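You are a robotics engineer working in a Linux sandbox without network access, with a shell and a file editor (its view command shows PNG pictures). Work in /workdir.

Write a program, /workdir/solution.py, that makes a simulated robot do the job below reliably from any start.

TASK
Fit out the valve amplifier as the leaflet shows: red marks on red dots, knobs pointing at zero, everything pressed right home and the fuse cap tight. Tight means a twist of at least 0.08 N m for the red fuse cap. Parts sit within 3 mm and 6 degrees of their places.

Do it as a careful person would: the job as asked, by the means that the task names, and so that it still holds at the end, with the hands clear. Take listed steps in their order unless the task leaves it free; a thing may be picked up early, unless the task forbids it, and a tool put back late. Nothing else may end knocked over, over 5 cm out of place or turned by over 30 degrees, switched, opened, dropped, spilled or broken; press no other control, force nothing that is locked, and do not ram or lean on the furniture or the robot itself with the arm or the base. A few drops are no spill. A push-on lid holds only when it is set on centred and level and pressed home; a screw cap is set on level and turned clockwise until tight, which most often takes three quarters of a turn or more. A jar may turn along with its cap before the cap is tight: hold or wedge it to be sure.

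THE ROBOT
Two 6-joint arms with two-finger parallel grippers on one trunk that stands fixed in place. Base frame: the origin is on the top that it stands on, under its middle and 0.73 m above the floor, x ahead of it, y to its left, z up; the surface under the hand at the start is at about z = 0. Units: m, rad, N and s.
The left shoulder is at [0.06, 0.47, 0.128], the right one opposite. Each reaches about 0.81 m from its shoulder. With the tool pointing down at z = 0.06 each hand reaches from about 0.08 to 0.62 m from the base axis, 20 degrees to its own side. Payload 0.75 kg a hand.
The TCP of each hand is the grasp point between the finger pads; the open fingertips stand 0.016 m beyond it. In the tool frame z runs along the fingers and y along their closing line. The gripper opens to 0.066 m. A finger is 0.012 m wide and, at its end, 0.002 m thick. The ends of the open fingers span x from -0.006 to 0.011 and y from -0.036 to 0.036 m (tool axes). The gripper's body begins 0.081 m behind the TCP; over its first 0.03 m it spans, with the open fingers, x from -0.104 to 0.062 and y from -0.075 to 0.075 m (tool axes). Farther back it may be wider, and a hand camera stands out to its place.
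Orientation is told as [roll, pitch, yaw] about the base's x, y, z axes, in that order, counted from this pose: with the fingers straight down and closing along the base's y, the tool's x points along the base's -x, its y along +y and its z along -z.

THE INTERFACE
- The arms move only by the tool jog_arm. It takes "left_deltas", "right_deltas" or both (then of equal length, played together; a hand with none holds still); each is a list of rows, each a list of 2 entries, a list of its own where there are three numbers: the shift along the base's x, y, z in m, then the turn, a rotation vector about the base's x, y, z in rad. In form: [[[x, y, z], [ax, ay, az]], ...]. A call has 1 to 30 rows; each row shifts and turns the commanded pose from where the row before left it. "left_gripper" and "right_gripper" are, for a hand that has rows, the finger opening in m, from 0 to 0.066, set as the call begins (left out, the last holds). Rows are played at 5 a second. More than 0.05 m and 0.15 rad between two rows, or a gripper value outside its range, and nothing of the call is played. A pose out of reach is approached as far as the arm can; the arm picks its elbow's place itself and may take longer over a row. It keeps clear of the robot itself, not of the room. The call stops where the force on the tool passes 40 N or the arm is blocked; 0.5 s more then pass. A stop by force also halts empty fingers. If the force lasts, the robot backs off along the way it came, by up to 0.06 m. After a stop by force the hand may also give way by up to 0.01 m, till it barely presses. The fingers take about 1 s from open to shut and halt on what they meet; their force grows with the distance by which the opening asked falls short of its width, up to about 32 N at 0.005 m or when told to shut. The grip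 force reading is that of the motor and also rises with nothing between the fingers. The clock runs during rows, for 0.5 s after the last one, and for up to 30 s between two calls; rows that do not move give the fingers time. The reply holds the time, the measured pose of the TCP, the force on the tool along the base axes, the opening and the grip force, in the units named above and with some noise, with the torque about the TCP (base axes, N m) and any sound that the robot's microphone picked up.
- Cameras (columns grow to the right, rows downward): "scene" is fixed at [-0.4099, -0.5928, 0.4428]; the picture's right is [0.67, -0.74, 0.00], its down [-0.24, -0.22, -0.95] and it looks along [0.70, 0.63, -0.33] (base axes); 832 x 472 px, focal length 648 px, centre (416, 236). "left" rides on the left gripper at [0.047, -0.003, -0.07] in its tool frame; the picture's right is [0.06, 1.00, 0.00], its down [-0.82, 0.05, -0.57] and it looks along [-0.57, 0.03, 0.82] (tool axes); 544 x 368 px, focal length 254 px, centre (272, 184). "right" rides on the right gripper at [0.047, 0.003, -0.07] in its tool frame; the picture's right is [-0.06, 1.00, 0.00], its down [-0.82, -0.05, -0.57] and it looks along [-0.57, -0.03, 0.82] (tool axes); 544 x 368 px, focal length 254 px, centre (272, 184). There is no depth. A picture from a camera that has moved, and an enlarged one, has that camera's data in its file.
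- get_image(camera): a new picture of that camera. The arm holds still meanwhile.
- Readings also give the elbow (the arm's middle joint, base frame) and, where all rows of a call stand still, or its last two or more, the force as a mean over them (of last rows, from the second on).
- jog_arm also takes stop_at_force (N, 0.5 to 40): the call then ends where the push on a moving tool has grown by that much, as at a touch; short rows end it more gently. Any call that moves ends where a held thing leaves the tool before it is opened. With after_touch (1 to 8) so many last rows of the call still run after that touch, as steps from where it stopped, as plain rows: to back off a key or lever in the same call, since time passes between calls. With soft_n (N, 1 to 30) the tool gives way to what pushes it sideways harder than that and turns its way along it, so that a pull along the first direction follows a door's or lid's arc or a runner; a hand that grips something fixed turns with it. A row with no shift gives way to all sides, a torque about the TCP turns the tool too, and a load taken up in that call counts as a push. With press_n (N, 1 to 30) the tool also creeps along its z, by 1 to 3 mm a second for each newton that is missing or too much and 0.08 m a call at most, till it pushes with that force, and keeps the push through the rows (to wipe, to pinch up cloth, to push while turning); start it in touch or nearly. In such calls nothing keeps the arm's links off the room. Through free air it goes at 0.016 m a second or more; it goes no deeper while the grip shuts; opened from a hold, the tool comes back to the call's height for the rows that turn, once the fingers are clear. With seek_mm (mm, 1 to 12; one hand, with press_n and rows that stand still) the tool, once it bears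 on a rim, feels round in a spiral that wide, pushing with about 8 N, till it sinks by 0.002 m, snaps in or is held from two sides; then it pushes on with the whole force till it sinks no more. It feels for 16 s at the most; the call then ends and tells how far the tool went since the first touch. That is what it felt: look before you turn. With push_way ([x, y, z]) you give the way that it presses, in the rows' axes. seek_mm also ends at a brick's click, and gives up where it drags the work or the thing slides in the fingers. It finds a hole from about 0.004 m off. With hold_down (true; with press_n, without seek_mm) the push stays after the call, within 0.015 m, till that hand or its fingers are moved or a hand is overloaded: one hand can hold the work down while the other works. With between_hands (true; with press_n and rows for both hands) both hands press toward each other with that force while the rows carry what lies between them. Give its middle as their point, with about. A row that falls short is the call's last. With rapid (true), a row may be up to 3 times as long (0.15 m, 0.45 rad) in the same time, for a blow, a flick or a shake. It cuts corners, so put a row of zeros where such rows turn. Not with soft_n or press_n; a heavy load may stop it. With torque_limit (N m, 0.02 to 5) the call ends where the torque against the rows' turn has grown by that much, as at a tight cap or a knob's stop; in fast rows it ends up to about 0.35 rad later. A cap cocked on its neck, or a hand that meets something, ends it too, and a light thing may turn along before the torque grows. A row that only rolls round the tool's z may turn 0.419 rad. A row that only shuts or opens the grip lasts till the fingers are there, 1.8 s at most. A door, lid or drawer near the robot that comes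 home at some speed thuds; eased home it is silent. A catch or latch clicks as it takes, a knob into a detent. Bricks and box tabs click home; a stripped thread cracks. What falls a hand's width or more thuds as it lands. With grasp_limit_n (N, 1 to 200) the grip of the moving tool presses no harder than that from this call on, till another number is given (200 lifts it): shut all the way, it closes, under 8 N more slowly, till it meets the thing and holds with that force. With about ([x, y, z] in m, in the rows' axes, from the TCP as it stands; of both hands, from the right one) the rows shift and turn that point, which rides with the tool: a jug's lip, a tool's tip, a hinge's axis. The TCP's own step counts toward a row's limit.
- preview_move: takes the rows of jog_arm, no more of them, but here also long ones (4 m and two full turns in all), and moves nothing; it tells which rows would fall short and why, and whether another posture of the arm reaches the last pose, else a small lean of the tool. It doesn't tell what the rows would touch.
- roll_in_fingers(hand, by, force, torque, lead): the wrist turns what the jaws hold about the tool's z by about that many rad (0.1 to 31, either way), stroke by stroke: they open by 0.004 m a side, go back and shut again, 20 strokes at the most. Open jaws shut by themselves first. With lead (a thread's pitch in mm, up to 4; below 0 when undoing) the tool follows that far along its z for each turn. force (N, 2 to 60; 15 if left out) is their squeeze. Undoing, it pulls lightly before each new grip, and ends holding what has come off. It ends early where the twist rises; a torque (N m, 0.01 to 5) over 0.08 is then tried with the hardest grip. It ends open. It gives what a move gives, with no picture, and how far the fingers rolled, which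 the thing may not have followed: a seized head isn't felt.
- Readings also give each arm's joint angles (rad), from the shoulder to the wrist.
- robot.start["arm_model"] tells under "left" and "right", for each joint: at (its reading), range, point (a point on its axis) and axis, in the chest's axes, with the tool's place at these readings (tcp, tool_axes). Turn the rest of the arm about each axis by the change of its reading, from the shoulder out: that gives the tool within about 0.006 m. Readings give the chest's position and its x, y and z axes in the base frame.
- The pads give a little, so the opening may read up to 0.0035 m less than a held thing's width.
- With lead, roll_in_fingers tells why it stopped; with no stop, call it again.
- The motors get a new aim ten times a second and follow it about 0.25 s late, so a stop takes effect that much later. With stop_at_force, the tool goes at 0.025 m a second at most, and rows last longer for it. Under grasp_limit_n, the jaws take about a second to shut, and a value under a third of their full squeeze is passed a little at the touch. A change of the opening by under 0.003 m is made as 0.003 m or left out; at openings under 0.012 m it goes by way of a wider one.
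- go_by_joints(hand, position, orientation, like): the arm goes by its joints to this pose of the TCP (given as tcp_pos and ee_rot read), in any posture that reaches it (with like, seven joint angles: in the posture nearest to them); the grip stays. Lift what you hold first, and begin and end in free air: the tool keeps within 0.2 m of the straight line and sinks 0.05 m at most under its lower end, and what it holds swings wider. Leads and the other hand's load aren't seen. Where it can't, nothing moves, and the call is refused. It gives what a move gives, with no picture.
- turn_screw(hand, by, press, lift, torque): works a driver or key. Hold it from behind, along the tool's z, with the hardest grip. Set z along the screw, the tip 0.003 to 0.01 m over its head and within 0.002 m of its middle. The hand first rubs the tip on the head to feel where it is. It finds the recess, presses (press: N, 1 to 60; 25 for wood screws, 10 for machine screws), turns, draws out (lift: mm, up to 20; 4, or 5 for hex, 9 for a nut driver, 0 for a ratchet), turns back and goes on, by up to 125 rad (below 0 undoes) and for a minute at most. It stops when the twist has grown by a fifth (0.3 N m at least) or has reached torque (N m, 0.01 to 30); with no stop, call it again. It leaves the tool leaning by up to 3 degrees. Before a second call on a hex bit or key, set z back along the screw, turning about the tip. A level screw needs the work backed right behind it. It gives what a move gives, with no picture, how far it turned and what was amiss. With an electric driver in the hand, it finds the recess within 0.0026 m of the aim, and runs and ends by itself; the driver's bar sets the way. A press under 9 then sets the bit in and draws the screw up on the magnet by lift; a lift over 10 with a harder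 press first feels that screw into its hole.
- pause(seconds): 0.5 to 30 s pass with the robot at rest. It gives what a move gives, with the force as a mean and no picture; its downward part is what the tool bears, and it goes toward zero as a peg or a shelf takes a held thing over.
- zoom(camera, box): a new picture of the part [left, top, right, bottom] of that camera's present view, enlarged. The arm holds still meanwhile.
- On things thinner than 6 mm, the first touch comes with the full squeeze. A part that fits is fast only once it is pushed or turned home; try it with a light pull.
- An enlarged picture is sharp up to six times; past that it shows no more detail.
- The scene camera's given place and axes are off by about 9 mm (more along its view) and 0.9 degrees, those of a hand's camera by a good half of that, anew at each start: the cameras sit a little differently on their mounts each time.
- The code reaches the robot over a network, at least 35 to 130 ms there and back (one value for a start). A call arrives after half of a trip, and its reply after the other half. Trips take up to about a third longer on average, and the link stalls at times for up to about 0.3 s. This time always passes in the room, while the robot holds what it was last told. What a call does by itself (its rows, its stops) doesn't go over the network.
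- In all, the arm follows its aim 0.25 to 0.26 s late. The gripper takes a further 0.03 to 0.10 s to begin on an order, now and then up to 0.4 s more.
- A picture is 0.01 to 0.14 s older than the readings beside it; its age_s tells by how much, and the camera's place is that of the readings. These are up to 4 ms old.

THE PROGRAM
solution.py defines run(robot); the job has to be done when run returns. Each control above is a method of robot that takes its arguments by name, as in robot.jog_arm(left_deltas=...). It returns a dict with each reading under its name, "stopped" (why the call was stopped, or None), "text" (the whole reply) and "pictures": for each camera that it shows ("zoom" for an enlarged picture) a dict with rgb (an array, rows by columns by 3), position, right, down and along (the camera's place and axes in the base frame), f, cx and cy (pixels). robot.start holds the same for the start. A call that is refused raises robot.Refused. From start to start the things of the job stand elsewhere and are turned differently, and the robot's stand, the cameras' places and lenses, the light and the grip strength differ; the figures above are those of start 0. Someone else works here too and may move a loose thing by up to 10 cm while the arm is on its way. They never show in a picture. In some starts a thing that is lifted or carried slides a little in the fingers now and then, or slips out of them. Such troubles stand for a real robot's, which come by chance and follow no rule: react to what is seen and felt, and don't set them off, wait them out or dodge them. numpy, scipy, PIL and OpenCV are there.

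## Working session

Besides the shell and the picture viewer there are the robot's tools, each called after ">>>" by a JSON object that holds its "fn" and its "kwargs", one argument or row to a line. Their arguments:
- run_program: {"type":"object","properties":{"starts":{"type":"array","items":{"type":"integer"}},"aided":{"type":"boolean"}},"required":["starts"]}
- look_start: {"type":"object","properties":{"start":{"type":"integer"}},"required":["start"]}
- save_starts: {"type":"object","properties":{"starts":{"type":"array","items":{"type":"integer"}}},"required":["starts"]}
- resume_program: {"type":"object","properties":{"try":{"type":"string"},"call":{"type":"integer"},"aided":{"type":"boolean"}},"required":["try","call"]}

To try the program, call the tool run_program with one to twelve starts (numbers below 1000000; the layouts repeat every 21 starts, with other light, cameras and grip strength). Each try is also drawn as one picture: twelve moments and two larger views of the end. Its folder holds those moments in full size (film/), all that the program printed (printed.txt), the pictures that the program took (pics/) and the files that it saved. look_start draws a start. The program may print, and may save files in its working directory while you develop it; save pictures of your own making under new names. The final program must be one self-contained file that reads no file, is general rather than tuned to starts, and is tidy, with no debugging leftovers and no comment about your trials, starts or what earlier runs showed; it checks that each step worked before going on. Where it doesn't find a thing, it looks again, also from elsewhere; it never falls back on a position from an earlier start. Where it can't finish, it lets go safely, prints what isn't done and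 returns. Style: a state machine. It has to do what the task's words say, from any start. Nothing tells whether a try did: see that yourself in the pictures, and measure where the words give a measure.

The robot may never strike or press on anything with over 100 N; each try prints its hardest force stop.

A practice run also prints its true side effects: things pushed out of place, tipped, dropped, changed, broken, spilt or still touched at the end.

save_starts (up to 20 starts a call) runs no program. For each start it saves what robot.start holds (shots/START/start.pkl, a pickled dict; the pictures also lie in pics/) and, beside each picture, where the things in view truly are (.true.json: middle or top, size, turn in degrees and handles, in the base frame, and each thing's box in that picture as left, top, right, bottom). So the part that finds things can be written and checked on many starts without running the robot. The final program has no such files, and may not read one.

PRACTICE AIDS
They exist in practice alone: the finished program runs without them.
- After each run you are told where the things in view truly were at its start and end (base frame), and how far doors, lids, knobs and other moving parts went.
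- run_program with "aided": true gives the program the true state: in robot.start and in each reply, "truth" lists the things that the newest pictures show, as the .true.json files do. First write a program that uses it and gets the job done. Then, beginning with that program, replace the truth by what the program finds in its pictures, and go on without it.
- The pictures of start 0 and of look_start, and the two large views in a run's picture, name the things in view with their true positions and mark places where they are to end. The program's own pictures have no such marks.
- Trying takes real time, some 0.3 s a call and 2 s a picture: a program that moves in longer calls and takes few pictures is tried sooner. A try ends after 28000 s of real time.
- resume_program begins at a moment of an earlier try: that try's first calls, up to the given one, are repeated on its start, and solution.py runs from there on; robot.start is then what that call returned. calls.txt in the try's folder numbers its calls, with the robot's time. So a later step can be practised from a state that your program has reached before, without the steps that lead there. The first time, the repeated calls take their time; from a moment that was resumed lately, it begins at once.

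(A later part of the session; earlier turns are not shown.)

```bash
cd /workdir && cat src/20_kinematics.py src/40_space.py src/50_view.py src/52_chassis.py
```

```text
# ------------------------------------------------------------------------------------------------
# Kinematics of one arm. The six joints: waist, shoulder, elbow, forearm roll, wrist, tool roll.
# ------------------------------------------------------------------------------------------------

SIDES = {"left": 1, "right": -1}
SHOULDER = np.array([0.06, 0.47, 0.128])
UPPER_ARM = np.array([0.0596, 0.0, 0.3])
FOREARM = 0.3
HAND = 0.1998
# The ranges that are used: short of the stops, of the robot's body and of the singular postures.
JOINT_LOW = np.array([-1.33, -1.2, 0.5, -3.02, 0.15, -3.02])
JOINT_HIGH = np.array([1.33, 1.2, 2.9, 3.02, 2.16, 3.02])


def shoulder_of(side):
    return SHOULDER * [1, side, 1]


def link_poses(side, joints):
    """The frames after each of the six joints, and the tool's."""
    joints = np.moveaxis(np.asarray(joints, float), -1, 0)
    waist = shift(shoulder_of(side)) @ turn("z", joints[0])
    upper_arm = waist @ turn("y", joints[1])
    elbow = upper_arm @ shift(UPPER_ARM) @ turn("y", joints[2])
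    forearm = elbow @ shift(UP * FOREARM) @ turn("z", joints[3])
    wrist = forearm @ turn("y", joints[4])
    hand = wrist @ turn("z", joints[5])
    return waist, upper_arm, elbow, forearm, wrist, hand, hand @ shift(UP * HAND)


def tool_pose(side, joints):
    return link_poses(side, joints)[-1]


def solve_joints(side, tool, bend=1):
    """The joints for tool pose(s), NaN where out of reach; bend is the sign of the wrist's angle."""
    wrist = place(tool, -UP * HAND) - shoulder_of(side)
    waist = np.arctan2(wrist[..., 1], wrist[..., 0])
    upper, crook = length(UPPER_ARM), np.arctan2(UPPER_ARM[0], UPPER_ARM[2])
    cosine = (length(wrist) ** 2 - upper ** 2 - FOREARM ** 2) / (2 * upper * FOREARM)
    fold = np.arccos(np.clip(cosine, -1, 1))
    shoulder = (np.arctan2(length(wrist[..., :2]), wrist[..., 2]) - crook
                - np.arctan2(FOREARM * np.sin(fold), upper + FOREARM * np.cos(fold)))
    rest = turn("y", -shoulder - fold - crook) @ turn("z", -waist) @ tool
    joints = np.stack([waist, shoulder, fold + crook,
                       np.arctan2(bend * rest[..., 1, 2], bend * rest[..., 0, 2]),
                       bend * lean(rest),
                       np.arctan2(bend * rest[..., 2, 1], -bend * rest[..., 2, 0])], -1)
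    return np.where(np.abs(cosine)[..., None] <= 1, joints, np.nan)


def jacobian(side, joints, point):
    """How a point on the hand moves (rows 0 to 2) and turns (rows 3 to 5) with each joint."""
    frames = link_poses(side, joints)
    columns = []
    for frame, index in zip(frames, (2, 1, 1, 2, 1, 2)):
        axis = frame[..., :3, index]
        columns.append(np.concatenate([np.cross(axis, point - place(frame)), axis], -1))
    return np.stack(columns, -1)
# ------------------------------------------------------------------------------------------------
# Free space. The robot is a set of balls, everything else a set of boxes and cylinders.
# ------------------------------------------------------------------------------------------------

# Balls as x, y, z and radius in the tool's frame; a finger's y counts from its pad.
FINGER_BALLS = MM * np.array([
    [-1.5, 1, 14, 2.5], [6.5, 1, 14, 2.5], [-2, 2.5, 6, 4], [7, 2.5, 6, 4], [-5, 5.5, -5, 6], [9, 5.5, -5, 6],
    [-9, 9.5, -18, 9], [12, 9.5, -18, 9], [-13, 13, -33, 12], [15, 13, -33, 12],
    [-16, 17, -50, 14], [18, 17, -50, 14], [0, 20, -64, 16]])
HAND_BALLS = MM * np.array(
    [[x, y, -99, 22] for x in (-7, 9) for y in (-58, -30, 0, 30, 58)]
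    + [[51, 0, -73, 12], [35, 0, -80, 12], [-45, 0, -115, 24], [-82, -14, -123, 30], [-82, 14, -123, 30],
       [0, 0, -135, 36], [0, 0, -170, 42], [0, 0, -205, 50]])
FOREARM_BALLS = MM * np.array([[0, 0, z, 38] for z in (0, 50, 100, 150, 200, 250)])


@dataclass
class Solid:
    """A box about the middle of its pose or, if round, a cylinder along its z."""
    pose: np.ndarray
    half: tuple
    round: bool = False

    def distance(self, points):
        local = np.abs((points - place(self.pose)) @ self.pose[:3, :3])
        if self.round:
            excess = np.stack([np.hypot(local[..., 0], local[..., 1]) - self.half[0],
                               local[..., 2] - self.half[2]], -1)
        else:
            excess = local - self.half
        return length(np.maximum(excess, 0)) + np.minimum(excess.max(-1), 0)

    def at(self, pose):
        return Solid(pose @ self.pose, self.half, self.round)

    @property
    def corners(self):
        return self.balls()[:, :3]

    def balls(self):
        """Small balls that stand for the solid when it is carried."""
        points = np.stack(grid(*(np.linspace(-half, half, int(half / 0.02) + 2) for half in self.half)), -1)
        if self.round:
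            points[:, :2] *= self.half[0] / np.maximum(length(points[:, :2]), self.half[0])[:, None]
        return np.column_stack([moved(self.pose, points), np.full(len(points), 3 * MM)])


def box(low, high):
    low, high = np.array(low, float), np.array(high, float)
    return Solid(shift((low + high) / 2), tuple((high - low) / 2))


def cylinder(radius, bottom, top, x=0.0, y=0.0):
    return Solid(shift([x, y, (bottom + top) / 2]), (radius, radius, (top - bottom) / 2), True)


def rod(start, end, radius):
    way = np.subtract(end, start)
    pose = shift(start) @ turn("z", np.arctan2(way[1], way[0])) @ turn("y", np.arctan2(length(way[:2]), way[2]))
    return cylinder(radius, 0, length(way)).at(pose)


TABLE = box([-2, -2, -1], [2, 2, 0])
ROBOT_BODY = [cylinder(0.055, 0, 0.09), rod([0, 0, 0.05], [-0.22, 0, 0.75], 0.035),
              *(cylinder(radius, 0, top, *shoulder_of(side)[:2]) for side in SIDES.values()
                for radius, top in ((0.113, 0.095), (0.06, 0.2)))]
WORK_LIMITS = [box([0.70, -2, 0], [2, 2, 2]), box([-2, 0.62, 0], [2, 2, 2])]


def gripper_balls(gap):
    finger = FINGER_BALLS + [0, gap / 2, 0, 0]
    return np.vstack([finger, finger * [1, -1, 1, 1], HAND_BALLS])


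def placed_balls(poses, balls):
    return moved(poses, balls[:, :3]), balls[:, 3]


def clearance(centres, radii, solids):
    """The least distance between balls (... x n x 3) and solids."""
    least = np.full(centres.shape[:-2], np.inf)
    flat = centres.reshape(-1, *centres.shape[-2:])
    if not len(flat):
        return least
    low, high = flat.min(0), flat.max(0)
    middles, reach = (low + high) / 2, length(high - low) / 2 + radii + 0.05
    for solid in solids:
        near = solid.distance(middles) < reach
        if near.any():
            least = np.minimum(least, (solid.distance(centres[..., near, :]) - radii[near]).min(-1))
    return np.minimum(least, 0.05)


def arm_clearance(arm, joints, solids, gap, load=None):
    """The least distance of an arm, and of the balls of its load, from the solids."""
    frames = link_poses(arm.side, joints)
    balls = gripper_balls(gap) if load is None else np.vstack([gripper_balls(gap), load])
    groups = [placed_balls(frames[6], balls), placed_balls(frames[2], FOREARM_BALLS)]
    centres, radii = zip(*groups)
    return clearance(np.concatenate(centres, -2), np.concatenate(radii), solids)


def arm_solids(arm, joints):
    """An arm as an obstacle for the other one."""
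    frames = link_poses(arm.side, joints)
    hand = [box([-0.03, -0.08, -0.125], [0.035, 0.08, -0.07]), box([-0.11, -0.04, -0.155], [0, 0.04, -0.095]),
            box([0.02, -0.015, -0.09], [0.065, 0.015, -0.06]), cylinder(0.05, -0.24, -0.11),
            box([-0.025, -arm.gap / 2 - 0.032, -0.07], [0.027, arm.gap / 2 + 0.032, -0.02]),
            box([-0.014, -arm.gap / 2 - 0.016, -0.02], [0.017, arm.gap / 2 + 0.016, 0.016])]
    return ([solid.at(frames[6]) for solid in hand]
            + [rod(place(frames[1]), place(frames[2]), 0.07), rod(place(frames[2]), place(frames[3]), 0.045)])


def sampled(path, step=0.03):
    legs = [np.linspace(a, b, int(np.abs(b - a).max() / step) + 2) for a, b in zip(path, path[1:])]
    return np.vstack(legs)


def travel(first, last):
    """A measure of the time between two postures."""
    return length((last - first) * [1.5, 1.5, 1.2, 0.7, 0.8, 0.6])


def drawn_in(joints, share):
    """The posture with the wrist drawn up and toward the shoulder, the hand leaning as before."""
    change = share * (np.array([-0.45, 1.5]) - joints[1:3])
    return joints + [0, change[0], change[1], 0, -change.sum() * np.cos(joints[3]), 0]


def explore(arm, start, goal, free, random):
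    """A free joint path found by growing a tree from each end, or None."""
    trees = [[start]], [[goal]]
    for attempt in range(400):
        own, other = trees[attempt % 2], trees[1 - attempt % 2]
        scatter = random.normal(size=6) * [0.3, 0.2, 0.25, 0.6, 0.4, 0.8] * random.uniform(0.1, 1.2) ** 2
        aim = arm.within_range(drawn_in(own[random.integers(len(own))][-1], random.uniform(0, 0.8) ** 2) + scatter)
        branch, meeting = (min(tree, key=lambda twig: travel(twig[-1], aim)) for tree in (own, other))
        if free([branch[-1], aim]):
            own.append([*branch, aim])
            if free([aim, meeting[-1]]):
                path = (own[-1] + meeting[::-1])[::-1 if attempt % 2 else 1]
                for index in range(len(path) - 2, 0, -1):
                    if free([path[index - 1], path[index + 1]]):
                        del path[index]
    return None


def routes(arm, goal, solids, gap, load, random):
    """Yields free joint paths from where the arm is to the goal, each with the pace that suits it."""
    start = arm.joints
    ends = arm_clearance(arm, np.array([start, goal]), solids, gap, load) - 1.5 * MM

    def free(path):
        joints = sampled(path)
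        needed = np.minimum(ends[0] + 2 * margin * travel(start, joints), ends[1] + 2 * margin * travel(goal, joints))
        return all(np.all(arm_clearance(arm, joints[::step], solids, gap, load) >= np.minimum(needed[::step], margin))
                   for step in (6, 1))

    options = [[]] + [[drawn_in((start + goal) / 2, share)] for share in (0.3, 0.6, 1.0)]
    options += [[drawn_in(start, a), drawn_in(goal, b)] for a in (0.2, 0.5, 1.0) for b in (0.2, 0.5, 1.0)]
    paths = sorted((np.array([start, *arm.within_range(np.reshape(option, (-1, 6))), goal]) for option in options),
                   key=lambda path: travel(path[:-1], path[1:]).sum())
    for margin, pace in ((0.02, 1.0), (0.009, 0.4)):
        yield from ((path[1:], pace) for path in itertools.islice(filter(free, paths), 2))
        path = explore(arm, start, goal, free, random)
        if path is not None:
            yield path[1:], 0.6 * pace
# ------------------------------------------------------------------------------------------------
# Pictures
# ------------------------------------------------------------------------------------------------

# The corners of a finger as x, y (from its pad) and z in the tool's frame.
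FINGER_OUTLINE = MM * np.array([
    [x, y, z] for z, xs, ys in ((17, (-6, 10), (-1.5, 4)), (-10, (-14, 17), (-1, 15)), (-55, (-25, 30), (0, 32)))
    for x in xs for y in ys])


def finger_corners(tool, opening):
    """For each finger the points that enclose it."""
    return [moved(tool, (FINGER_OUTLINE + [0, opening / 2, 0]) * [1, side, 1]) for side in (1, -1)]


class View:
    """A hand camera's picture, the pose of that camera, and where the picture is of use."""

    def __init__(self, picture, arm):
        self.rgb = picture["rgb"].astype(np.float32)
        self.focal = picture["f"]
        self.centre = np.array([picture["cx"], picture["cy"]]) - 0.5
        self.size = np.array(self.rgb.shape[1::-1])
        self.arm, self.motors, self.opening = arm, arm.read_joints(), arm.opening
        self.tool = arm.tool
        self.pose = self.tool @ arm.mount
        self.smoothed = {}
        self.free = np.ones(self.rgb.shape[:2], np.uint8)
        self.blot(finger_corners(self.tool, self.opening))

    def blot(self, bodies):
        """Leaves out what the bodies, each given by its corners, cover."""
        self.free = self.free.copy()
        for corners in bodies:
            if ((corners - place(self.pose)) @ self.pose[:3, 2]).max() > 0.02:
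                pixels = np.clip(self.project(corners), -2e4, 2e4)
                cv2.fillConvexPoly(self.free, cv2.convexHull(np.round(pixels).astype(np.int32)), 0)
        self.inner = cv2.erode(self.free, np.ones((7, 7), np.uint8), borderValue=0)

    def without(self, bodies):
        view = copy.copy(self)
        view.blot(bodies)
        return view

    def taken_from(self, pose):
        view = copy.copy(self)
        view.pose = pose
        return view

    def project(self, points, pose=None):
        """Where points lie in the picture; the pose, if given, is the camera's in their frame."""
        pose = self.pose if pose is None else pose
        local = (np.asarray(points) - place(pose)) @ pose[:3, :3]
        return self.centre + self.focal * local[..., :2] / np.maximum(local[..., 2:], 1e-3)

    def rays(self, pixels):
        flat = (np.asarray(pixels, float) - self.centre) / self.focal
        return np.concatenate([flat, np.ones_like(flat[..., :1])], -1) @ self.pose[:3, :3].T

    def on_level(self, pixels, height):
        """The points at a height that lie behind the pixels."""
        rays = self.rays(pixels)
        return place(self.pose) + rays * (height - self.pose[2, 3]) / np.minimum(rays[..., 2:], -1e-3)

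    def shows(self, pixels):
        return sample(self.free, pixels, cv2.INTER_NEAREST) > 0

    def shows_well(self, pixels):
        return sample(self.inner, pixels, cv2.INTER_NEAREST) > 0

    def logs(self, blur):
        """The logarithms of the colours, blurred by about so many pixels."""
        level = round(2 * np.log2(max(blur, 0.6)))
        if level not in self.smoothed:
            self.smoothed[level] = np.log(cv2.GaussianBlur(self.rgb, (0, 0), 2 ** (level / 2)) + 12)
        return self.smoothed[level]


def sample(image, pixels, method=cv2.INTER_LINEAR):
    """The image's values at the pixels (... x 2), zero outside it."""
    flat = np.asarray(pixels, np.float32).reshape(-1, 2)
    count = len(flat)
    padded = np.zeros((count // 1024 + 1, 1024, 2), np.float32)
    padded.reshape(-1, 2)[:count] = np.clip(flat, -10, 1e4)
    values = cv2.remap(image, padded, None, method).reshape(-1, *image.shape[2:])[:count]
    return values.reshape(np.shape(pixels)[:-1] + image.shape[2:])


def plane(xs, ys, z):
    """The points of a level raster, rows by columns."""
    x, y = np.meshgrid(xs, ys)
    return np.stack([x, y, np.full_like(x, z)], -1)


def peak_offset(before, at, after):
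    """Where between its neighbours a sampled peak lies."""
    return np.clip(0.5 * (before - after) / np.minimum(before - 2 * at + after, -1e-9), -1, 1)
# ------------------------------------------------------------------------------------------------
# The chassis. Its frame lies on the table under its middle, x along it and y toward its back.
# ------------------------------------------------------------------------------------------------

PLATE = 0.048
SOCKET_TOP = PLATE + 3 * MM
VALVE_SOCKETS = MM * np.array([[-104, 26], [-56, 26], [-4, 26]])
CAPACITOR_SOCKET = MM * np.array([56, 38])
VALVE_PINS = MM * np.array([[0, 9.75], [-8, 0], [8, 0], [0, -6.5]])
CAPACITOR_PINS = MM * np.array([[-7, 4], [7, 4], [0, -8.5]])
JACKS = MM * np.array([[-130, 54], [-130, -2], [24, 54], [24, -2]])
SHAFTS = MM * np.array([[-80, -46], [-10, -46]])
FUSE_HOLDER = MM * np.array([112, -42])
CHASSIS_SOLIDS = [box([-0.152, -0.077, 0], [0.152, 0.077, PLATE + MM]), box([0.08, 0.0, 0], [0.14, 0.07, 0.096])]
# How far the chassis may seem off the table, and tilted, before and after the arms are calibrated.
UNCALIBRATED, CALIBRATED = (0.03, 0.08), (1.5 * MM, 0.005)

# Round marks on the plate: radius, half width of the patch in quarter radii, weights of R, G and B.
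SPOT_KINDS = {"hole": (1.9 * MM, 7, (-1, 0, 0)), "red": (2.6 * MM, 6, (1, -1, 0)),
              "jack": (2.2 * MM, 5, (-1, 0, 0)), "dot": (0.9 * MM, 8, (1, 0, 0)),
              "socket": (17 * MM, 6, (1, 0, 0))}
SPOTS = ([("hole", (*(socket + pin), SOCKET_TOP)) for socket in VALVE_SOCKETS for pin in VALVE_PINS]
         + [("hole", (*(CAPACITOR_SOCKET + pin), SOCKET_TOP)) for pin in CAPACITOR_PINS]
         + [("red", (x, y - 20 * MM, PLATE)) for x, y in (*VALVE_SOCKETS, CAPACITOR_SOCKET)]
         + [("jack", (x, y, PLATE + MM)) for x, y in JACKS]
         + [("dot", (x + 21 * MM * np.cos(angle), y + 21 * MM * np.sin(angle), PLATE))
            for x, y in SHAFTS for angle in DEG * (240 - 30 * np.arange(10))])
SPOT_PLACES = np.array([point for _, point in SPOTS])


def find_spot(view, channel, camera, kind, point, reach):
    """The pixel of a round mark within reach of the point, or None."""
    radius, half, _ = SPOT_KINDS[kind]
    step = radius / 4
    count = int(reach / step) + half + 1
    steps = np.arange(-count, count + 1) * step
    pixels = view.project(plane(steps, steps, 0.0) + point, camera)
    if not view.shows(pixels[count, count]):
        return None
    patch = sample(channel, pixels)
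    rows, columns = np.mgrid[-half:half + 1, -half:half + 1]
    disc = cv2.GaussianBlur(np.clip(4.5 - np.hypot(rows, columns), 0, 1).astype(np.float32), (0, 0), 1.0)
    likeness = cv2.matchTemplate(patch, disc, cv2.TM_CCOEFF_NORMED)
    contrast = cv2.matchTemplate(patch, disc, cv2.TM_CCOEFF) / (disc.var() * disc.size)
    inner = np.where(contrast > 12, likeness, 0)[1:-1, 1:-1]
    row, column = np.add(np.unravel_index(inner.argmax(), inner.shape), 1)
    if inner.max() < 0.72:
        return None
    offset = np.array([column + peak_offset(*likeness[row, column - 1:column + 2]),
                       row + peak_offset(*likeness[row - 1:row + 2, column])]) + half - count
    return view.project(point + np.append(offset * step, 0), camera)


def fit_chassis(view, chassis, points, pixels, noise, doubt):
    """Fits the chassis to the pixels; doubt is how far it may seem off the table or tilted."""
    seen_from = inverse(chassis) @ view.pose
    centre = shift(points.mean(0))

    def correction(x):
        return centre @ motion(x) @ inverse(centre)

    def misses(x):
        errors = (view.project(moved(correction(x), points), seen_from) - pixels) / noise
        errors /= (1 + (errors ** 2).sum(1, keepdims=True) / 4) ** 0.35
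        pose = chassis @ correction(x)
        return np.concatenate([errors.ravel(), [place(pose, place(centre))[2] - centre[2, 3]] / doubt[:1],
                               pose[:2, 2] / doubt[1]])

    chassis = chassis @ correction(least_squares(misses, np.zeros(6), x_scale=0.01, method="lm").x)
    return chassis, length(view.project(moved(chassis, points)) - pixels)


def track_chassis(view, chassis, doubt, reaches=(4 * MM, 2 * MM, 1 * MM)):
    """The chassis pose near the given one that the marks show, and which marks were seen."""
    channels = {kind: view.rgb @ np.float32(weights) for kind, (_, _, weights) in SPOT_KINDS.items()}
    pixel_size = length(place(view.pose) - place(chassis, UP * PLATE)) / view.focal
    noise = max(0.3, 0.15 * MM / pixel_size)
    for reach in reaches:
        camera = inverse(chassis) @ view.pose
        found = [(index, find_spot(view, channels[kind], camera, kind, SPOT_PLACES[index], reach))
                 for index, (kind, _) in enumerate(SPOTS)]
        found = [(index, pixel) for index, pixel in found if pixel is not None]
        if len(found) < 4:
            return chassis, np.array([], int)
        indices, pixels = map(np.array, zip(*found))
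        chassis, errors = fit_chassis(view, chassis, SPOT_PLACES[indices], pixels,
                                      max(noise, reach / pixel_size / 5), np.array(doubt))
    return chassis, indices[errors < 3 * noise]


def chassis_pattern(cell):
    """How green, and how white, the chassis looks from above."""
    points = plane(np.arange(-0.165, 0.165, cell), np.arange(-0.09, 0.09, cell), 0.0)[..., :2]

    def patch(middle, half):
        return (np.abs(points - middle) < half).all(-1)

    white = np.any([patch(socket, 17 * MM) for socket in (*VALVE_SOCKETS, CAPACITOR_SOCKET)], 0)
    green = patch([0, 0], [0.14, 0.075]) & ~white & ~patch([0.11, 0.035], [0.028, 0.035])
    return np.float32(np.stack([green, white], -1)), points[0, 0]


def guess_chassis(view, scales):
    """Rough chassis poses, the likeliest first."""
    cell = 4 * MM
    pattern, corner = chassis_pattern(cell)
    smooth = cv2.GaussianBlur(view.rgb, (0, 0), max(0.5, view.focal * cell / view.pose[2, 3] / 2))
    red, green, blue = np.moveaxis(smooth + 8, -1, 0)
    greenness = np.clip((np.minimum(green, blue) / red - 1.1) / 0.25, 0, 1)
    whiteness = np.clip(smooth.min(-1) / np.median(smooth[view.free > 0]) - 1.2, 0, 0.8)
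    looks = np.float32(np.stack([greenness, whiteness], -1) * view.free[..., None])
    cells = np.arange(-100, 100)
    guesses = []
    for yaw, scale in itertools.product(circle(90), scales):
        frame = on_table(0.36, 0, yaw, PLATE)
        points = moved(frame, plane(cells * cell * scale, cells * cell * scale, 0.0))
        _, score, _, at = cv2.minMaxLoc(cv2.matchTemplate(sample(looks, view.project(points)), pattern,
                                                          cv2.TM_CCOEFF_NORMED))
        guesses.append((score, yaw, scale, place(frame, [*(((cells[0] + np.array(at)) * cell - corner) * scale), 0])))
    chosen = []
    for score, yaw, scale, middle in sorted(guesses, key=lambda guess: -guess[0])[:40]:
        if all(abs(wrapped(yaw - heading(other))) > 7 * DEG for other in chosen):
            middle = place(view.pose) + (middle - place(view.pose)) / scale
            chosen.append(shift(middle - UP * PLATE) @ turn("z", yaw))
    return chosen[:3] + [chosen[0] @ turn("z", np.pi)]


def onto_sockets(view, chassis, doubt):
    """Draws a rough pose onto the white sockets, as far as they are still bare."""
    red = cv2.GaussianBlur(view.rgb[..., 0], (0, 0), 3 * MM * view.focal / length(place(view.pose) - place(chassis)))
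    points = np.array([[x, y, SOCKET_TOP] for x, y in (*VALVE_SOCKETS, CAPACITOR_SOCKET)])
    found = [(point, find_spot(view, red, inverse(chassis) @ view.pose, "socket", point, 14 * MM)) for point in points]
    found = [(point, pixel) for point, pixel in found if pixel is not None]
    if len(found) < 3:
        return chassis
    return fit_chassis(view, chassis, *map(np.array, zip(*found)), 1.5, np.array(doubt))[0]


def search_chassis(view, doubt, expected=None):
    """The chassis where it is expected or anywhere in the picture: its pose and the marks that were seen."""
    reaches = 5 * MM, 5 * MM, 3 * MM, 2 * MM, MM
    best = (None, []) if expected is None else track_chassis(view, expected, doubt, reaches)
    if len(best[1]) < 24:
        for guess in guess_chassis(view, (1.0,) if doubt is CALIBRATED else (0.92, 1.0, 1.08)):
            found = track_chassis(view, onto_sockets(view, guess, doubt), doubt, reaches)
            best = max(best, found, key=lambda entry: len(entry[1]))
            if len(best[1]) >= 24:
                break
    return best
```

```bash
cd /workdir && cat src/54_shapes.py src/56_fitting.py src/58_things.py
```

```text
# ------------------------------------------------------------------------------------------------
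# What the things look like. Each is a set of convex pieces, sizes in mm. A part's frame has z up
# and its mark toward -y, and its origin in the face that it sits on when it is home.
# ------------------------------------------------------------------------------------------------

# How a piece differs from what is round it, as weights of log R, G and B; None: in any way.
LOOKS = {"dark": (0.0, -0.5, -0.5), "bright": (0.4, 0.4, 0.2), "red": (0.7, -0.7, 0.0),
         "blue": (-0.7, 0.0, 0.7), "wood": (1.0, 0.0, -1.0), "cream": (1.1, 1.1, -1.7), "any": None}


class Piece:
    """A solid piece hides all behind it, a glass one only the solid pieces, a flat one nothing."""

    def __init__(self, corners, look, weight=1.0, make="solid"):
        self.corners, self.look, self.weight, self.make = MM * np.array(corners, float), look, weight, make
        if make != "flat":
            self.faces = np.unique(ConvexHull(self.corners).equations.round(6), axis=0)

    def hides(self, eye, points):
        """Whether the piece lies between the eye and each of the points."""
        start = self.faces[:, :3] @ eye + self.faces[:, 3] + 0.15 * MM
        slope = (points - eye) @ self.faces[:, :3].T
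        share = -start / np.where(slope == 0, 1e-12, slope)
        return np.where(slope < 0, share, 0).max(1) < np.where(slope >= 0, share, 1).min(1).clip(max=1)


def lathe(profile, x=0.0, y=0.0, sides=32):
    """The corners of a round piece; the profile lists heights and radii."""
    return [[x + r * np.cos(a), y + r * np.sin(a), z] for z, r in profile for a in circle(sides)]


def brick(xs, ys, zs):
    return list(itertools.product(xs, ys, zs))


def bar(start, end, radius):
    solid = rod(start, end, radius)
    return moved(solid.pose, lathe([(-solid.half[2], radius), (solid.half[2], radius)], sides=12))


def pins(places, depth=16, radius=1.55):
    return [Piece(lathe([(-depth, 0.6), (1.1 - depth, radius), (0, radius)], *place / MM, sides=12), "any", 0.7)
            for place in places]


def red_rib(radius, bottom, top):
    return Piece(brick((-1.7, 1.7), (-radius - 0.6, -radius + 0.2), (bottom, top)), "red", 3.0)


def mica(height):
    return Piece(lathe([(height - 0.35, 11), (height + 0.35, 11)]), "bright", 0.7, make="flat")


def glass(profile):
    return Piece(lathe(profile), "any", 0.4, "glass")


@dataclass(eq=False)
class Shape:
    """The body looks the same all round its z axis, if there are marks; the marks tell its turn."""
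    body: list
    marks: list = field(default_factory=list)

    @property
    def pieces(self):
        return self.body + self.marks

    @cached_property
    def corners(self):
        return np.vstack([piece.corners for piece in self.pieces])

    @cached_property
    def middle(self):
        return (self.corners.min(0) + self.corners.max(0)) / 2


def knob_shape(radius):
    return Shape([Piece(lathe([(0, radius + 1.7), (2.5, radius + 1.7)]), "cream"),
                  Piece(lathe([(2.5, radius), (17.8, radius), (19, radius - 1.2)]), "cream", 0.7),
                  Piece(lathe([(19, radius - 1.2)]), "bright", make="flat")],
                 [Piece(brick((-0.8, 0.8), (-radius + 0.5, -1), (19, 19.15)), "dark", 3.0),
                  Piece(brick((-0.8, 0.8), (-radius - 0.3, -radius), (3, 18)), "dark", 2.0)])


def guard_shape():
    feet = [(-77, -28), (77, -28), (77, 28), (-77, 28)]
    return Shape([Piece(bar((*foot, 0), (*foot, 104.5), 3.5), "dark") for foot in feet]
                 + [Piece(bar((*a, z), (*b, z), 1.8), "dark", 0.5) for a, b in zip(feet, feet[1:] + feet[:1])
                    for z in (26, 52, 78)]
                 + [Piece(brick((-81, 81), (-31.5, 31.5), (104.5, 106.5)), "dark"),
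                    Piece(brick((-24, 24), (-6, 6), (118, 132)), "wood", 3.0)]
                 + [Piece(brick((x - 3, x + 3), (-23, 23), (106.5,)), "bright", 0.5, make="flat")
                    for x in np.arange(-5.5, 6) * 11.85]
                 + pins(MM * np.array(feet), 11, 2.0))


VALVE_BASE = Piece(lathe([(0, 14.8), (0.5, 15.3), (20, 15.3)]), "dark", 1.5)
SMALL_VALVE_SHAPE = Shape([VALVE_BASE, glass([(20, 14), (24, 14.5), (62, 14.5), (69, 11), (73, 3)]), mica(30.8), mica(54)],
                          [red_rib(15.3, 1.7, 13.3), *pins(VALVE_PINS)])
LARGE_VALVE_SHAPE = Shape([VALVE_BASE, glass([(20, 14.3), (47, 18.8), (55, 19.4), (64, 16.8), (72, 13)]),
                           glass([(72, 13), (81, 12.5), (88, 8), (90, 2)]), mica(31), mica(72)],
                          [red_rib(15.3, 1.7, 13.3), *pins(VALVE_PINS)])
CAPACITOR_SHAPE = Shape([Piece(lathe([(0, 14.6), (0.8, 15.4), (14, 15.4)]), "dark"),
                         Piece(lathe([(14, 16.8), (60, 16.8), (62, 15)]), "blue")],
                        [red_rib(15.4, 1, 13), *pins(CAPACITOR_PINS)])
FUSE_SHAPE = Shape([Piece(lathe([(0, 3.15), (32, 3.15)], sides=16), "any")])
CAP_SHAPE = Shape([Piece(lathe([(0, 10.8), (20.5, 10.8), (22, 9.5)]), "red")])
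LARGE_KNOB_SHAPE, SMALL_KNOB_SHAPE, GUARD_SHAPE = knob_shape(15.8), knob_shape(10.8), guard_shape()

BLOCK_TOP, FUSE_BLOCK_TOP = 21 * MM, 16 * MM
BLOCK_HOLES = MM * np.array([[x, y, 21] for x in (-33, 33) for y in (-33, 33)])
VALVE_BLOCK_SHAPE = Shape([Piece(brick((-62, 62), (-62, 62), (0, 21)), "wood")]
                          + [Piece(lathe([(21, 12)], x, y), "dark", make="flat") for x, y, _ in BLOCK_HOLES / MM])
FUSE_BLOCK_SHAPE = Shape([Piece(brick((-20, 20), (-20, 20), (0, 16)), "wood"),
                          Piece(brick((-20, 20), (-20, 20), (16,)), "bright", make="flat")])
HOLDER_SHAPE = Shape([Piece(lathe([(0, 10), (5, 10)]), "dark"), Piece(lathe([(5, 6.5), (11, 6.5)]), "any")])
LEAFLET_SHAPE = Shape([Piece([[x, y, z] for x in (-210, 210) for y, z in ((-96, 2), (96, 265))], "bright", make="flat")])
# ------------------------------------------------------------------------------------------------
# Fitting a shape's outlines to the edges in pictures
# ------------------------------------------------------------------------------------------------

CLEAR_EDGE = 0.12


@dataclass
class Outline:
    """Points on the outlines of pieces: in the room, in the picture, and their outward normals."""
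    points: np.ndarray
    pixels: np.ndarray
    normals: np.ndarray
    owners: np.ndarray


def outline(view, pieces, pose, spacing, hiders=None, floor=-1.0):
    """The outlines that the view can show of the pieces, but for what lies below the floor."""
    camera = inverse(pose) @ view.pose
    points, normals, owners = [], [], []
    for index, piece in enumerate(pieces):
        pixels = view.project(piece.corners, camera)
        ring = cv2.convexHull(pixels.astype(np.float32), returnPoints=False).ravel()
        ring = np.append(ring, ring[0])
        depth = np.maximum((piece.corners[ring] - place(camera)) @ camera[:3, 2], 0.02)
        sides = np.diff(pixels[ring], axis=0)
        run = np.concatenate([[0], np.cumsum(length(sides) * (depth[1:] + depth[:-1]) / 2 / view.focal + 1e-9)])
        count = max(4, int(run[-1] / spacing))
        marks = (np.arange(count) + 0.5) * run[-1] / count
        side = np.searchsorted(run, marks) - 1
        share = ((marks - run[side]) / (run[side + 1] - run[side]))[:, None]
        points.append(piece.corners[ring[side]] * (1 - share) + piece.corners[ring[side + 1]] * share)
        normals.append(unit(sides[side][:, ::-1] * [1, -1]))
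        owners.append(np.full(count, index))
    points, normals, owners = np.vstack(points), np.vstack(normals), np.concatenate(owners)
    placed = moved(pose, points)
    pixels = view.project(placed)
    seen = view.shows(pixels) & (placed[:, 2] > floor)
    solid = np.array([piece.make == "solid" for piece in pieces])[owners]
    for piece in pieces if hiders is None else hiders:
        exposed = seen & solid if piece.make == "glass" else seen
        if piece.make != "flat" and exposed.any():
            seen[exposed] = ~piece.hides(place(camera), points[exposed])
    return Outline(placed[seen], pixels[seen], normals[seen], owners[seen])


def contrast(pieces, owners, drops):
    """How well the changes of log colour from inside to outside (n x ... x 3) suit each piece's look."""
    weights = np.float32([LOOKS[piece.look] or (0, 0, 0) for piece in pieces])[owners]
    weights = weights.reshape(len(owners), *[1] * (drops.ndim - 2), 3)
    return np.where(weights.any(-1), (drops * weights).sum(-1), length(drops) * 0.7)


def edge_candidates(view, pieces, line, reach):
    """For each outline point the strongest few edges across it: their distances (m) and strengths."""
    scale = view.focal / np.maximum((line.points - place(view.pose)) @ view.pose[:3, 2], 0.02)
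    step = max(0.7, np.median(scale) * reach / 14)
    count = int(np.median(scale) * reach / step) + 4
    steps = np.arange(-count, count + 1) * step
    across = line.pixels[:, None] + steps[:, None] * line.normals[:, None]
    along = line.normals[:, None, ::-1] * [-1, 1] * np.maximum(1, 0.4 * MM * scale)[:, None, None]
    profile = sum(sample(view.logs(step * 0.7), across + k * along) for k in (-1, 0, 1)) / 3
    drops = (profile[:, :-4] + 2 * profile[:, 1:-3] - 2 * profile[:, 3:-1] - profile[:, 4:]) / 3
    response = contrast(pieces, line.owners, drops) * view.shows_well(across[:, 2:-2])
    before, at, after = response[:, :-2], response[:, 1:-1], response[:, 2:]
    strength = np.where((at > before) & (at >= after) & (at > 0), at ** 2 / (at ** 2 + CLEAR_EDGE ** 2), 0)
    offsets = (steps[3:-3] + peak_offset(before, at, after) * step) / scale[:, None]
    best = np.argsort(-strength, 1)[:, :5]
    return np.take_along_axis(offsets, best, 1), np.take_along_axis(strength, best, 1), scale


@dataclass
class Fit:
    """A fitted pose; support tells for each piece what share of its outline lay on edges."""
    pose: np.ndarray
    score: float = 0.0
    support: np.ndarray = None
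    amount: np.ndarray = None


def fit_outlines(views, pieces, pose, frame, doubt, reaches, floor=-1.0, start=None):
    """Fits the pieces to the views' edges.

    The pose is what is expected, within doubt (six numbers, in the frame); the search begins at
    start, or there, and reaches less far in each round.
    """
    x = np.zeros(6) if start is None else numbers(inverse(frame) @ start @ inverse(pose) @ frame)
    weights = np.array([piece.weight for piece in pieces])
    spacing = max(1.2 * MM, length(np.ptp(np.vstack([piece.corners for piece in pieces]), axis=0)) / 60)
    for reach in reaches:
        current = frame @ motion(x)
        rows = []
        for view in views:
            line = outline(view, pieces, current @ inverse(frame) @ pose, spacing, floor=floor)
            if len(line.owners) >= 4:
                offsets, strengths, scale = edge_candidates(view, pieces, line, reach)
                local = moved(inverse(current), line.points)
                nudged = [view.project(moved(frame @ motion(x + 1e-5 * nudge), local)) for nudge in np.eye(6)]
                slopes = np.einsum("knd,nd->nk", nudged - line.pixels, line.normals) / 1e-5 / scale[:, None]
                rows.append((offsets, strengths, slopes, line.owners, np.maximum(0.2 * MM, 0.6 / scale)))
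        if not rows:
            return Fit(pose, 0.0, np.zeros(len(pieces)), np.zeros(len(pieces)))
        offsets, strengths, slopes, owners, noise = map(np.concatenate, zip(*rows))
        change = np.zeros(6)
        for share in np.geomspace(1 / 2, 1 / 6, 8):
            blur = np.maximum(noise, reach * share)
            belief = strengths * np.exp(-0.5 * ((offsets - (slopes @ change)[:, None]) / blur[:, None]) ** 2)
            total = belief.sum(1) + 1e-9
            trust = 0.3 * weights[owners] * total / (total + 0.15) / blur ** 2
            normal = slopes.T @ (slopes * trust[:, None]) + np.diag(1 / np.square(doubt))
            change = np.linalg.solve(normal, slopes.T @ (trust * (belief * offsets).sum(1) / total)
                                     - x / np.square(doubt))
        x = x + change
    misses = (offsets - (slopes @ change)[:, None]) / (1.6 * noise[:, None])
    hits = (strengths * np.exp(-0.5 * misses ** 2)).max(1)
    amount = np.bincount(owners, minlength=len(pieces)) * spacing
    support = np.bincount(owners, hits, len(pieces)) * spacing / (amount + 1e-9)
    score = (support * amount) @ weights / (amount @ weights)
    return Fit(frame @ motion(x) @ inverse(frame) @ pose, score, support, amount)


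def scan_outline(view, pieces, poses, shifts, cell, hiders=None, floor=-1.0, spacing=None):
    """How strongly edges support each pose moved by each shift: poses by shifts, in metres of outline."""
    weights = np.array([piece.weight for piece in pieces])
    spacing = spacing or 1.5 * cell
    scale = view.focal / length(place(poses[0]) - place(view.pose))
    step = max(1.0, 0.7 * cell * scale)
    logs = view.logs(0.6 * step)
    scores = np.zeros((len(poses), len(shifts)))
    for index, pose in enumerate(poses):
        line = outline(view, pieces, pose, spacing, hiders, floor)
        if len(line.owners):
            pixels = view.project(line.points[:, None] + shifts)
            normals = step * line.normals[:, None]
            drop = contrast(pieces, line.owners, sample(logs, pixels - normals) - sample(logs, pixels + normals))
            gain = drop * np.abs(drop) / (drop ** 2 + CLEAR_EDGE ** 2) * view.shows_well(pixels)
            scores[index] = spacing * weights[line.owners] @ (np.maximum(gain, -0.3) - 0.15)
    return scores


def best_turn(views, shape, pose, floor=-1.0, turns=circle(72)):
    """The pose turned about its own z so that the marks fit best."""
    poses = pose @ turn("z", turns)
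    scores = sum(scan_outline(view, shape.marks, poses, np.zeros((1, 3)), 0.8 * MM, shape.pieces, floor)[:, 0]
                 for view in views)
    return poses[scores.argmax()]
# ------------------------------------------------------------------------------------------------
# The kinds of things, how they rest and how they are held
# ------------------------------------------------------------------------------------------------

@dataclass
class Stance:
    """A way to rest: the pose over the point of the table under the middle, and the turns that look unlike."""
    pose: np.ndarray
    turns: np.ndarray
    floor: float = -1.0


def stance(shape, leaning=0.0, turns=(0.0,), lowest=0.0, floor=-1.0):
    pose = turn("x", leaning * DEG) @ shift(-shape.middle * UP)
    return Stance(shift(UP * (lowest - moved(pose, shape.corners)[:, 2].min())) @ pose, np.array(turns), floor)


@dataclass
class Hold:
    """A grip across the z axis, in mm: its height, how far the TCP stands back, the thing's width.

    The fingertips stay above the lowest height.
    """
    height: float
    back: float
    width: float
    azimuths: np.ndarray = field(default_factory=lambda: circle(24))
    cost: float = 0.0
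    lowest: float = 0.0


@dataclass(eq=False)
class Kind:
    """A kind of thing.

    spot: the look and the radius of the patch by which it is noticed from afar
    depth: the way from its first touch at its place till it is home
    stop: the height over home at which the hand's push ends; below zero for a part that snaps in
    push: the most force that it gets on that way
    headroom: how far over its place it is brought first
    side_view: how far from its axis the holding hand's camera has to be to see it well
    swing: how far it may swing between the pads from one look to the next
    """
    name: str
    shape: Shape
    solids: list
    stances: list
    spot: tuple
    holds: list = field(default_factory=list)
    depth: float = 0.0
    stop: float = -3 * MM
    push: float = 0.0
    headroom: float = 0.03
    side_view: float = 1e-6
    swing: float = 0.1

    @cached_property
    def balls(self):
        return np.vstack([solid.balls() for solid in self.solids])

    @cached_property
    def size(self):
        return length(np.ptp(self.shape.corners, axis=0))


def plug_in(name, shape, radius, top, leaning, look, holds):
    stances = [stance(shape, lowest=BLOCK_TOP - 16 * MM, floor=BLOCK_TOP - 0.5 * MM), stance(shape, leaning, circle(36))]
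    return Kind(name, shape, [cylinder(radius, 0, top), cylinder(0.011, -0.016, 0)], stances, (look, 0.02), holds,
                depth=16 * MM, push=29.0, side_view=0.06)


def knob(name, shape, radius):
    holds = [Hold(height, back, 2 * radius, cost=cost, lowest=3)
             for height, back, cost in ((12, 8, 0.0), (13, 10, 0.2), (15, 11, 0.5))]
    return Kind(name, shape, [cylinder(radius * MM, 0, 0.019)], [stance(shape)], ("bright", radius * MM), holds,
                depth=10 * MM, push=29.0, swing=0.05)


SMALL_VALVE = plug_in("small valve", SMALL_VALVE_SHAPE, 0.015, 0.073, 91, "dark",
                      [Hold(36, 0, 28), Hold(36, 6, 28, cost=0.1), Hold(52, 0, 28, cost=0.2)])
LARGE_VALVE = plug_in("large valve", LARGE_VALVE_SHAPE, 0.0194, 0.091, 86, "dark",
                      [Hold(54, 0, 38.8), Hold(54, 5, 38.8, cost=0.1)])
CAPACITOR = plug_in("capacitor", CAPACITOR_SHAPE, 0.0168, 0.062, 90, "blue",
                    [Hold(32, 0, 33.6), Hold(32, 5, 33.6, cost=0.1), Hold(46, 0, 33.6, cost=0.2)])
FUSE = Kind("fuse", FUSE_SHAPE, [cylinder(3.2 * MM, 0, 0.032)],
            [stance(FUSE_SHAPE, lowest=5 * MM, floor=FUSE_BLOCK_TOP), stance(FUSE_SHAPE, 90, circle(36)[:18])],
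            ("bright", 0.005), [Hold(27, 11, 6.3)], depth=22 * MM, stop=9 * MM, push=5.0, side_view=0.08)
CAP = Kind("fuse cap", CAP_SHAPE, [cylinder(0.011, 0, 0.022)], [stance(CAP_SHAPE)], ("red", 0.011),
           [Hold(14, 6, 21.6)], depth=6 * MM, stop=MM, push=5.0, swing=0.02)
LARGE_KNOB, SMALL_KNOB = knob("large knob", LARGE_KNOB_SHAPE, 15.8), knob("small knob", SMALL_KNOB_SHAPE, 10.8)
GUARD = Kind("guard", GUARD_SHAPE, [box([-0.081, -0.032, -0.011], [0.081, 0.032, 0.1065]),
                                    box([-0.024, -0.006, 0.1065], [0.024, 0.006, 0.132])],
             [stance(GUARD_SHAPE, 0, circle(48)[:24]), stance(GUARD_SHAPE, 90, circle(48))], ("dark", 0.05),
             [Hold(125, 4, 12, circle(2)), Hold(125, 5, 48, circle(2) + np.pi / 2, cost=0.5)],
             depth=11 * MM, push=31.0, headroom=0.1)
VALVE_BLOCK = Kind("valve block", VALVE_BLOCK_SHAPE, [box([-0.062, -0.062, 0], [0.062, 0.062, BLOCK_TOP])],
                   [stance(VALVE_BLOCK_SHAPE, 0, circle(48)[:12])], ("wood", 0.06))
FUSE_BLOCK = Kind("fuse block", FUSE_BLOCK_SHAPE, [box([-0.02, -0.02, 0], [0.02, 0.02, FUSE_BLOCK_TOP])],
                  [stance(FUSE_BLOCK_SHAPE, 0, circle(32)[:8])], ("wood", 0.02))
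LEAFLET = Kind("leaflet", LEAFLET_SHAPE,
               [box([-0.215, -0.1, -0.01], [0.215, 0.1, 0.012]),
                box([-0.215, 0, -0.2], [0.215, 0.332, 0.005]).at(shift([0, -0.096, 0]) @ turn("x", 54 * DEG))],
               [stance(LEAFLET_SHAPE, 0, DEG * np.arange(-110, -69, 2.0), 2 * MM)], ("bright", 0.1))
CAMERA_ON_TOOL = np.array([0.047, 0.0, -0.07])
FINGERTIP = MM * np.array([[-4, 0, 16], [9, 0, 16]])
PLUG_INS = SMALL_VALVE, LARGE_VALVE, CAPACITOR


def holes_for(kind, things):
    """The mouths of the blocks' holes in which a kind of part can stand."""
    block, holes = (FUSE_BLOCK, [UP * FUSE_BLOCK_TOP]) if kind is FUSE else (VALVE_BLOCK, BLOCK_HOLES)
    return [hole for thing in things if thing.kind is block for hole in moved(flattened(thing.pose), holes)]


@dataclass(eq=False)
class Thing:
    """A thing in the room. It has a home, in the chassis frame, once it is fitted."""
    kind: Kind
    pose: np.ndarray
    home: np.ndarray = None

    @property
    def middle(self):
        return place(self.pose, self.kind.shape.middle)

    @property
    def solids(self):
        return [solid.at(self.pose) for solid in self.kind.solids]

    @property
    def bodies(self):
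        """The corners of each piece that can hide something."""
        return [moved(self.pose, piece.corners) for piece in self.kind.shape.body]


@dataclass
class Step:
    """A part and its place in the chassis frame; the turns are those that will do there."""
    kind: Kind
    home: np.ndarray
    turns: np.ndarray = field(default_factory=lambda: np.zeros(1))

    @property
    def homes(self):
        return self.home @ turn("z", self.turns)


STEPS = [Step(SMALL_VALVE, shift([*VALVE_SOCKETS[0], SOCKET_TOP])),
         Step(SMALL_VALVE, shift([*VALVE_SOCKETS[1], SOCKET_TOP])),
         Step(LARGE_VALVE, shift([*VALVE_SOCKETS[2], SOCKET_TOP])),
         Step(CAPACITOR, shift([*CAPACITOR_SOCKET, SOCKET_TOP])),
         Step(FUSE, shift([*FUSE_HOLDER, PLATE - 11 * MM]), circle(24)),
         Step(CAP, shift([*FUSE_HOLDER, PLATE + 5 * MM]), circle(24)),
         Step(LARGE_KNOB, shift([*SHAFTS[0], PLATE + 2 * MM])),
         Step(SMALL_KNOB, shift([*SHAFTS[1], PLATE + 2 * MM])),
         Step(GUARD, shift([*JACKS.mean(0), PLATE + MM]), circle(2))]


@dataclass
class Grip:
    """The tool's pose in a thing's frame, the open fingers' gap, and the thing's width and height there."""
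    pose: np.ndarray
    gap: float
    cost: float
    width: float = 0.0
    height: float = 0.0


def grips_for(thing):
    """The grips that close level on the thing as it rests and keep the hand clear of it.

    A grip costs more if it leans, or if the hand's camera would see the thing only from its end.
    """
    upward = np.arctan2(thing.pose[2, 1], thing.pose[2, 0]) if thing.kind is not GUARD else 0.0
    grips = []
    for hold in thing.kind.holds:
        azimuth, tilt = grid(hold.azimuths + upward, DEG * np.arange(-75, 76, 7.5))
        poses = shift(UP * hold.height * MM) @ pointing(azimuth, tilt, 0) @ shift(-UP * hold.back * MM)
        costs = hold.cost + 0.6 * (tilt / (45 * DEG)) ** 2
        costs += 4 * np.maximum(1 - length(place(poses, CAMERA_ON_TOOL)[:, :2]) / thing.kind.side_view, 0).clip(max=0.5)
        gap = min(hold.width * MM + 0.024, WIDE_OPEN)
        batch = [Grip(pose, gap, cost, hold.width * MM, hold.height * MM) for pose, cost in zip(poses, costs)]
        room = clearance(*placed_balls(poses, gripper_balls(gap)), thing.kind.solids)
        level = np.abs((thing.pose @ poses)[:, 2, 1]) < 0.08
        lowest = moved(poses, FINGERTIP)[..., 2].min(1)
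        grips += itertools.compress(batch, level & (room > 2 * MM) & (lowest > hold.lowest * MM))
    return grips


def presses_for(kind):
    """The poses in which the fingertips, nearly shut, bear on the top of a part."""
    azimuth, tilt, roll = grid(circle(8), DEG * np.array([0, 10, 20, 30]), circle(12))
    poses = shift(UP * kind.shape.corners[:, 2].max()) @ pointing(azimuth, tilt, roll) @ shift(-FINGERTIP.mean(0))
    return [Grip(pose, 4 * MM, (angle / (15 * DEG)) ** 2) for pose, angle in zip(poses, tilt)]
```

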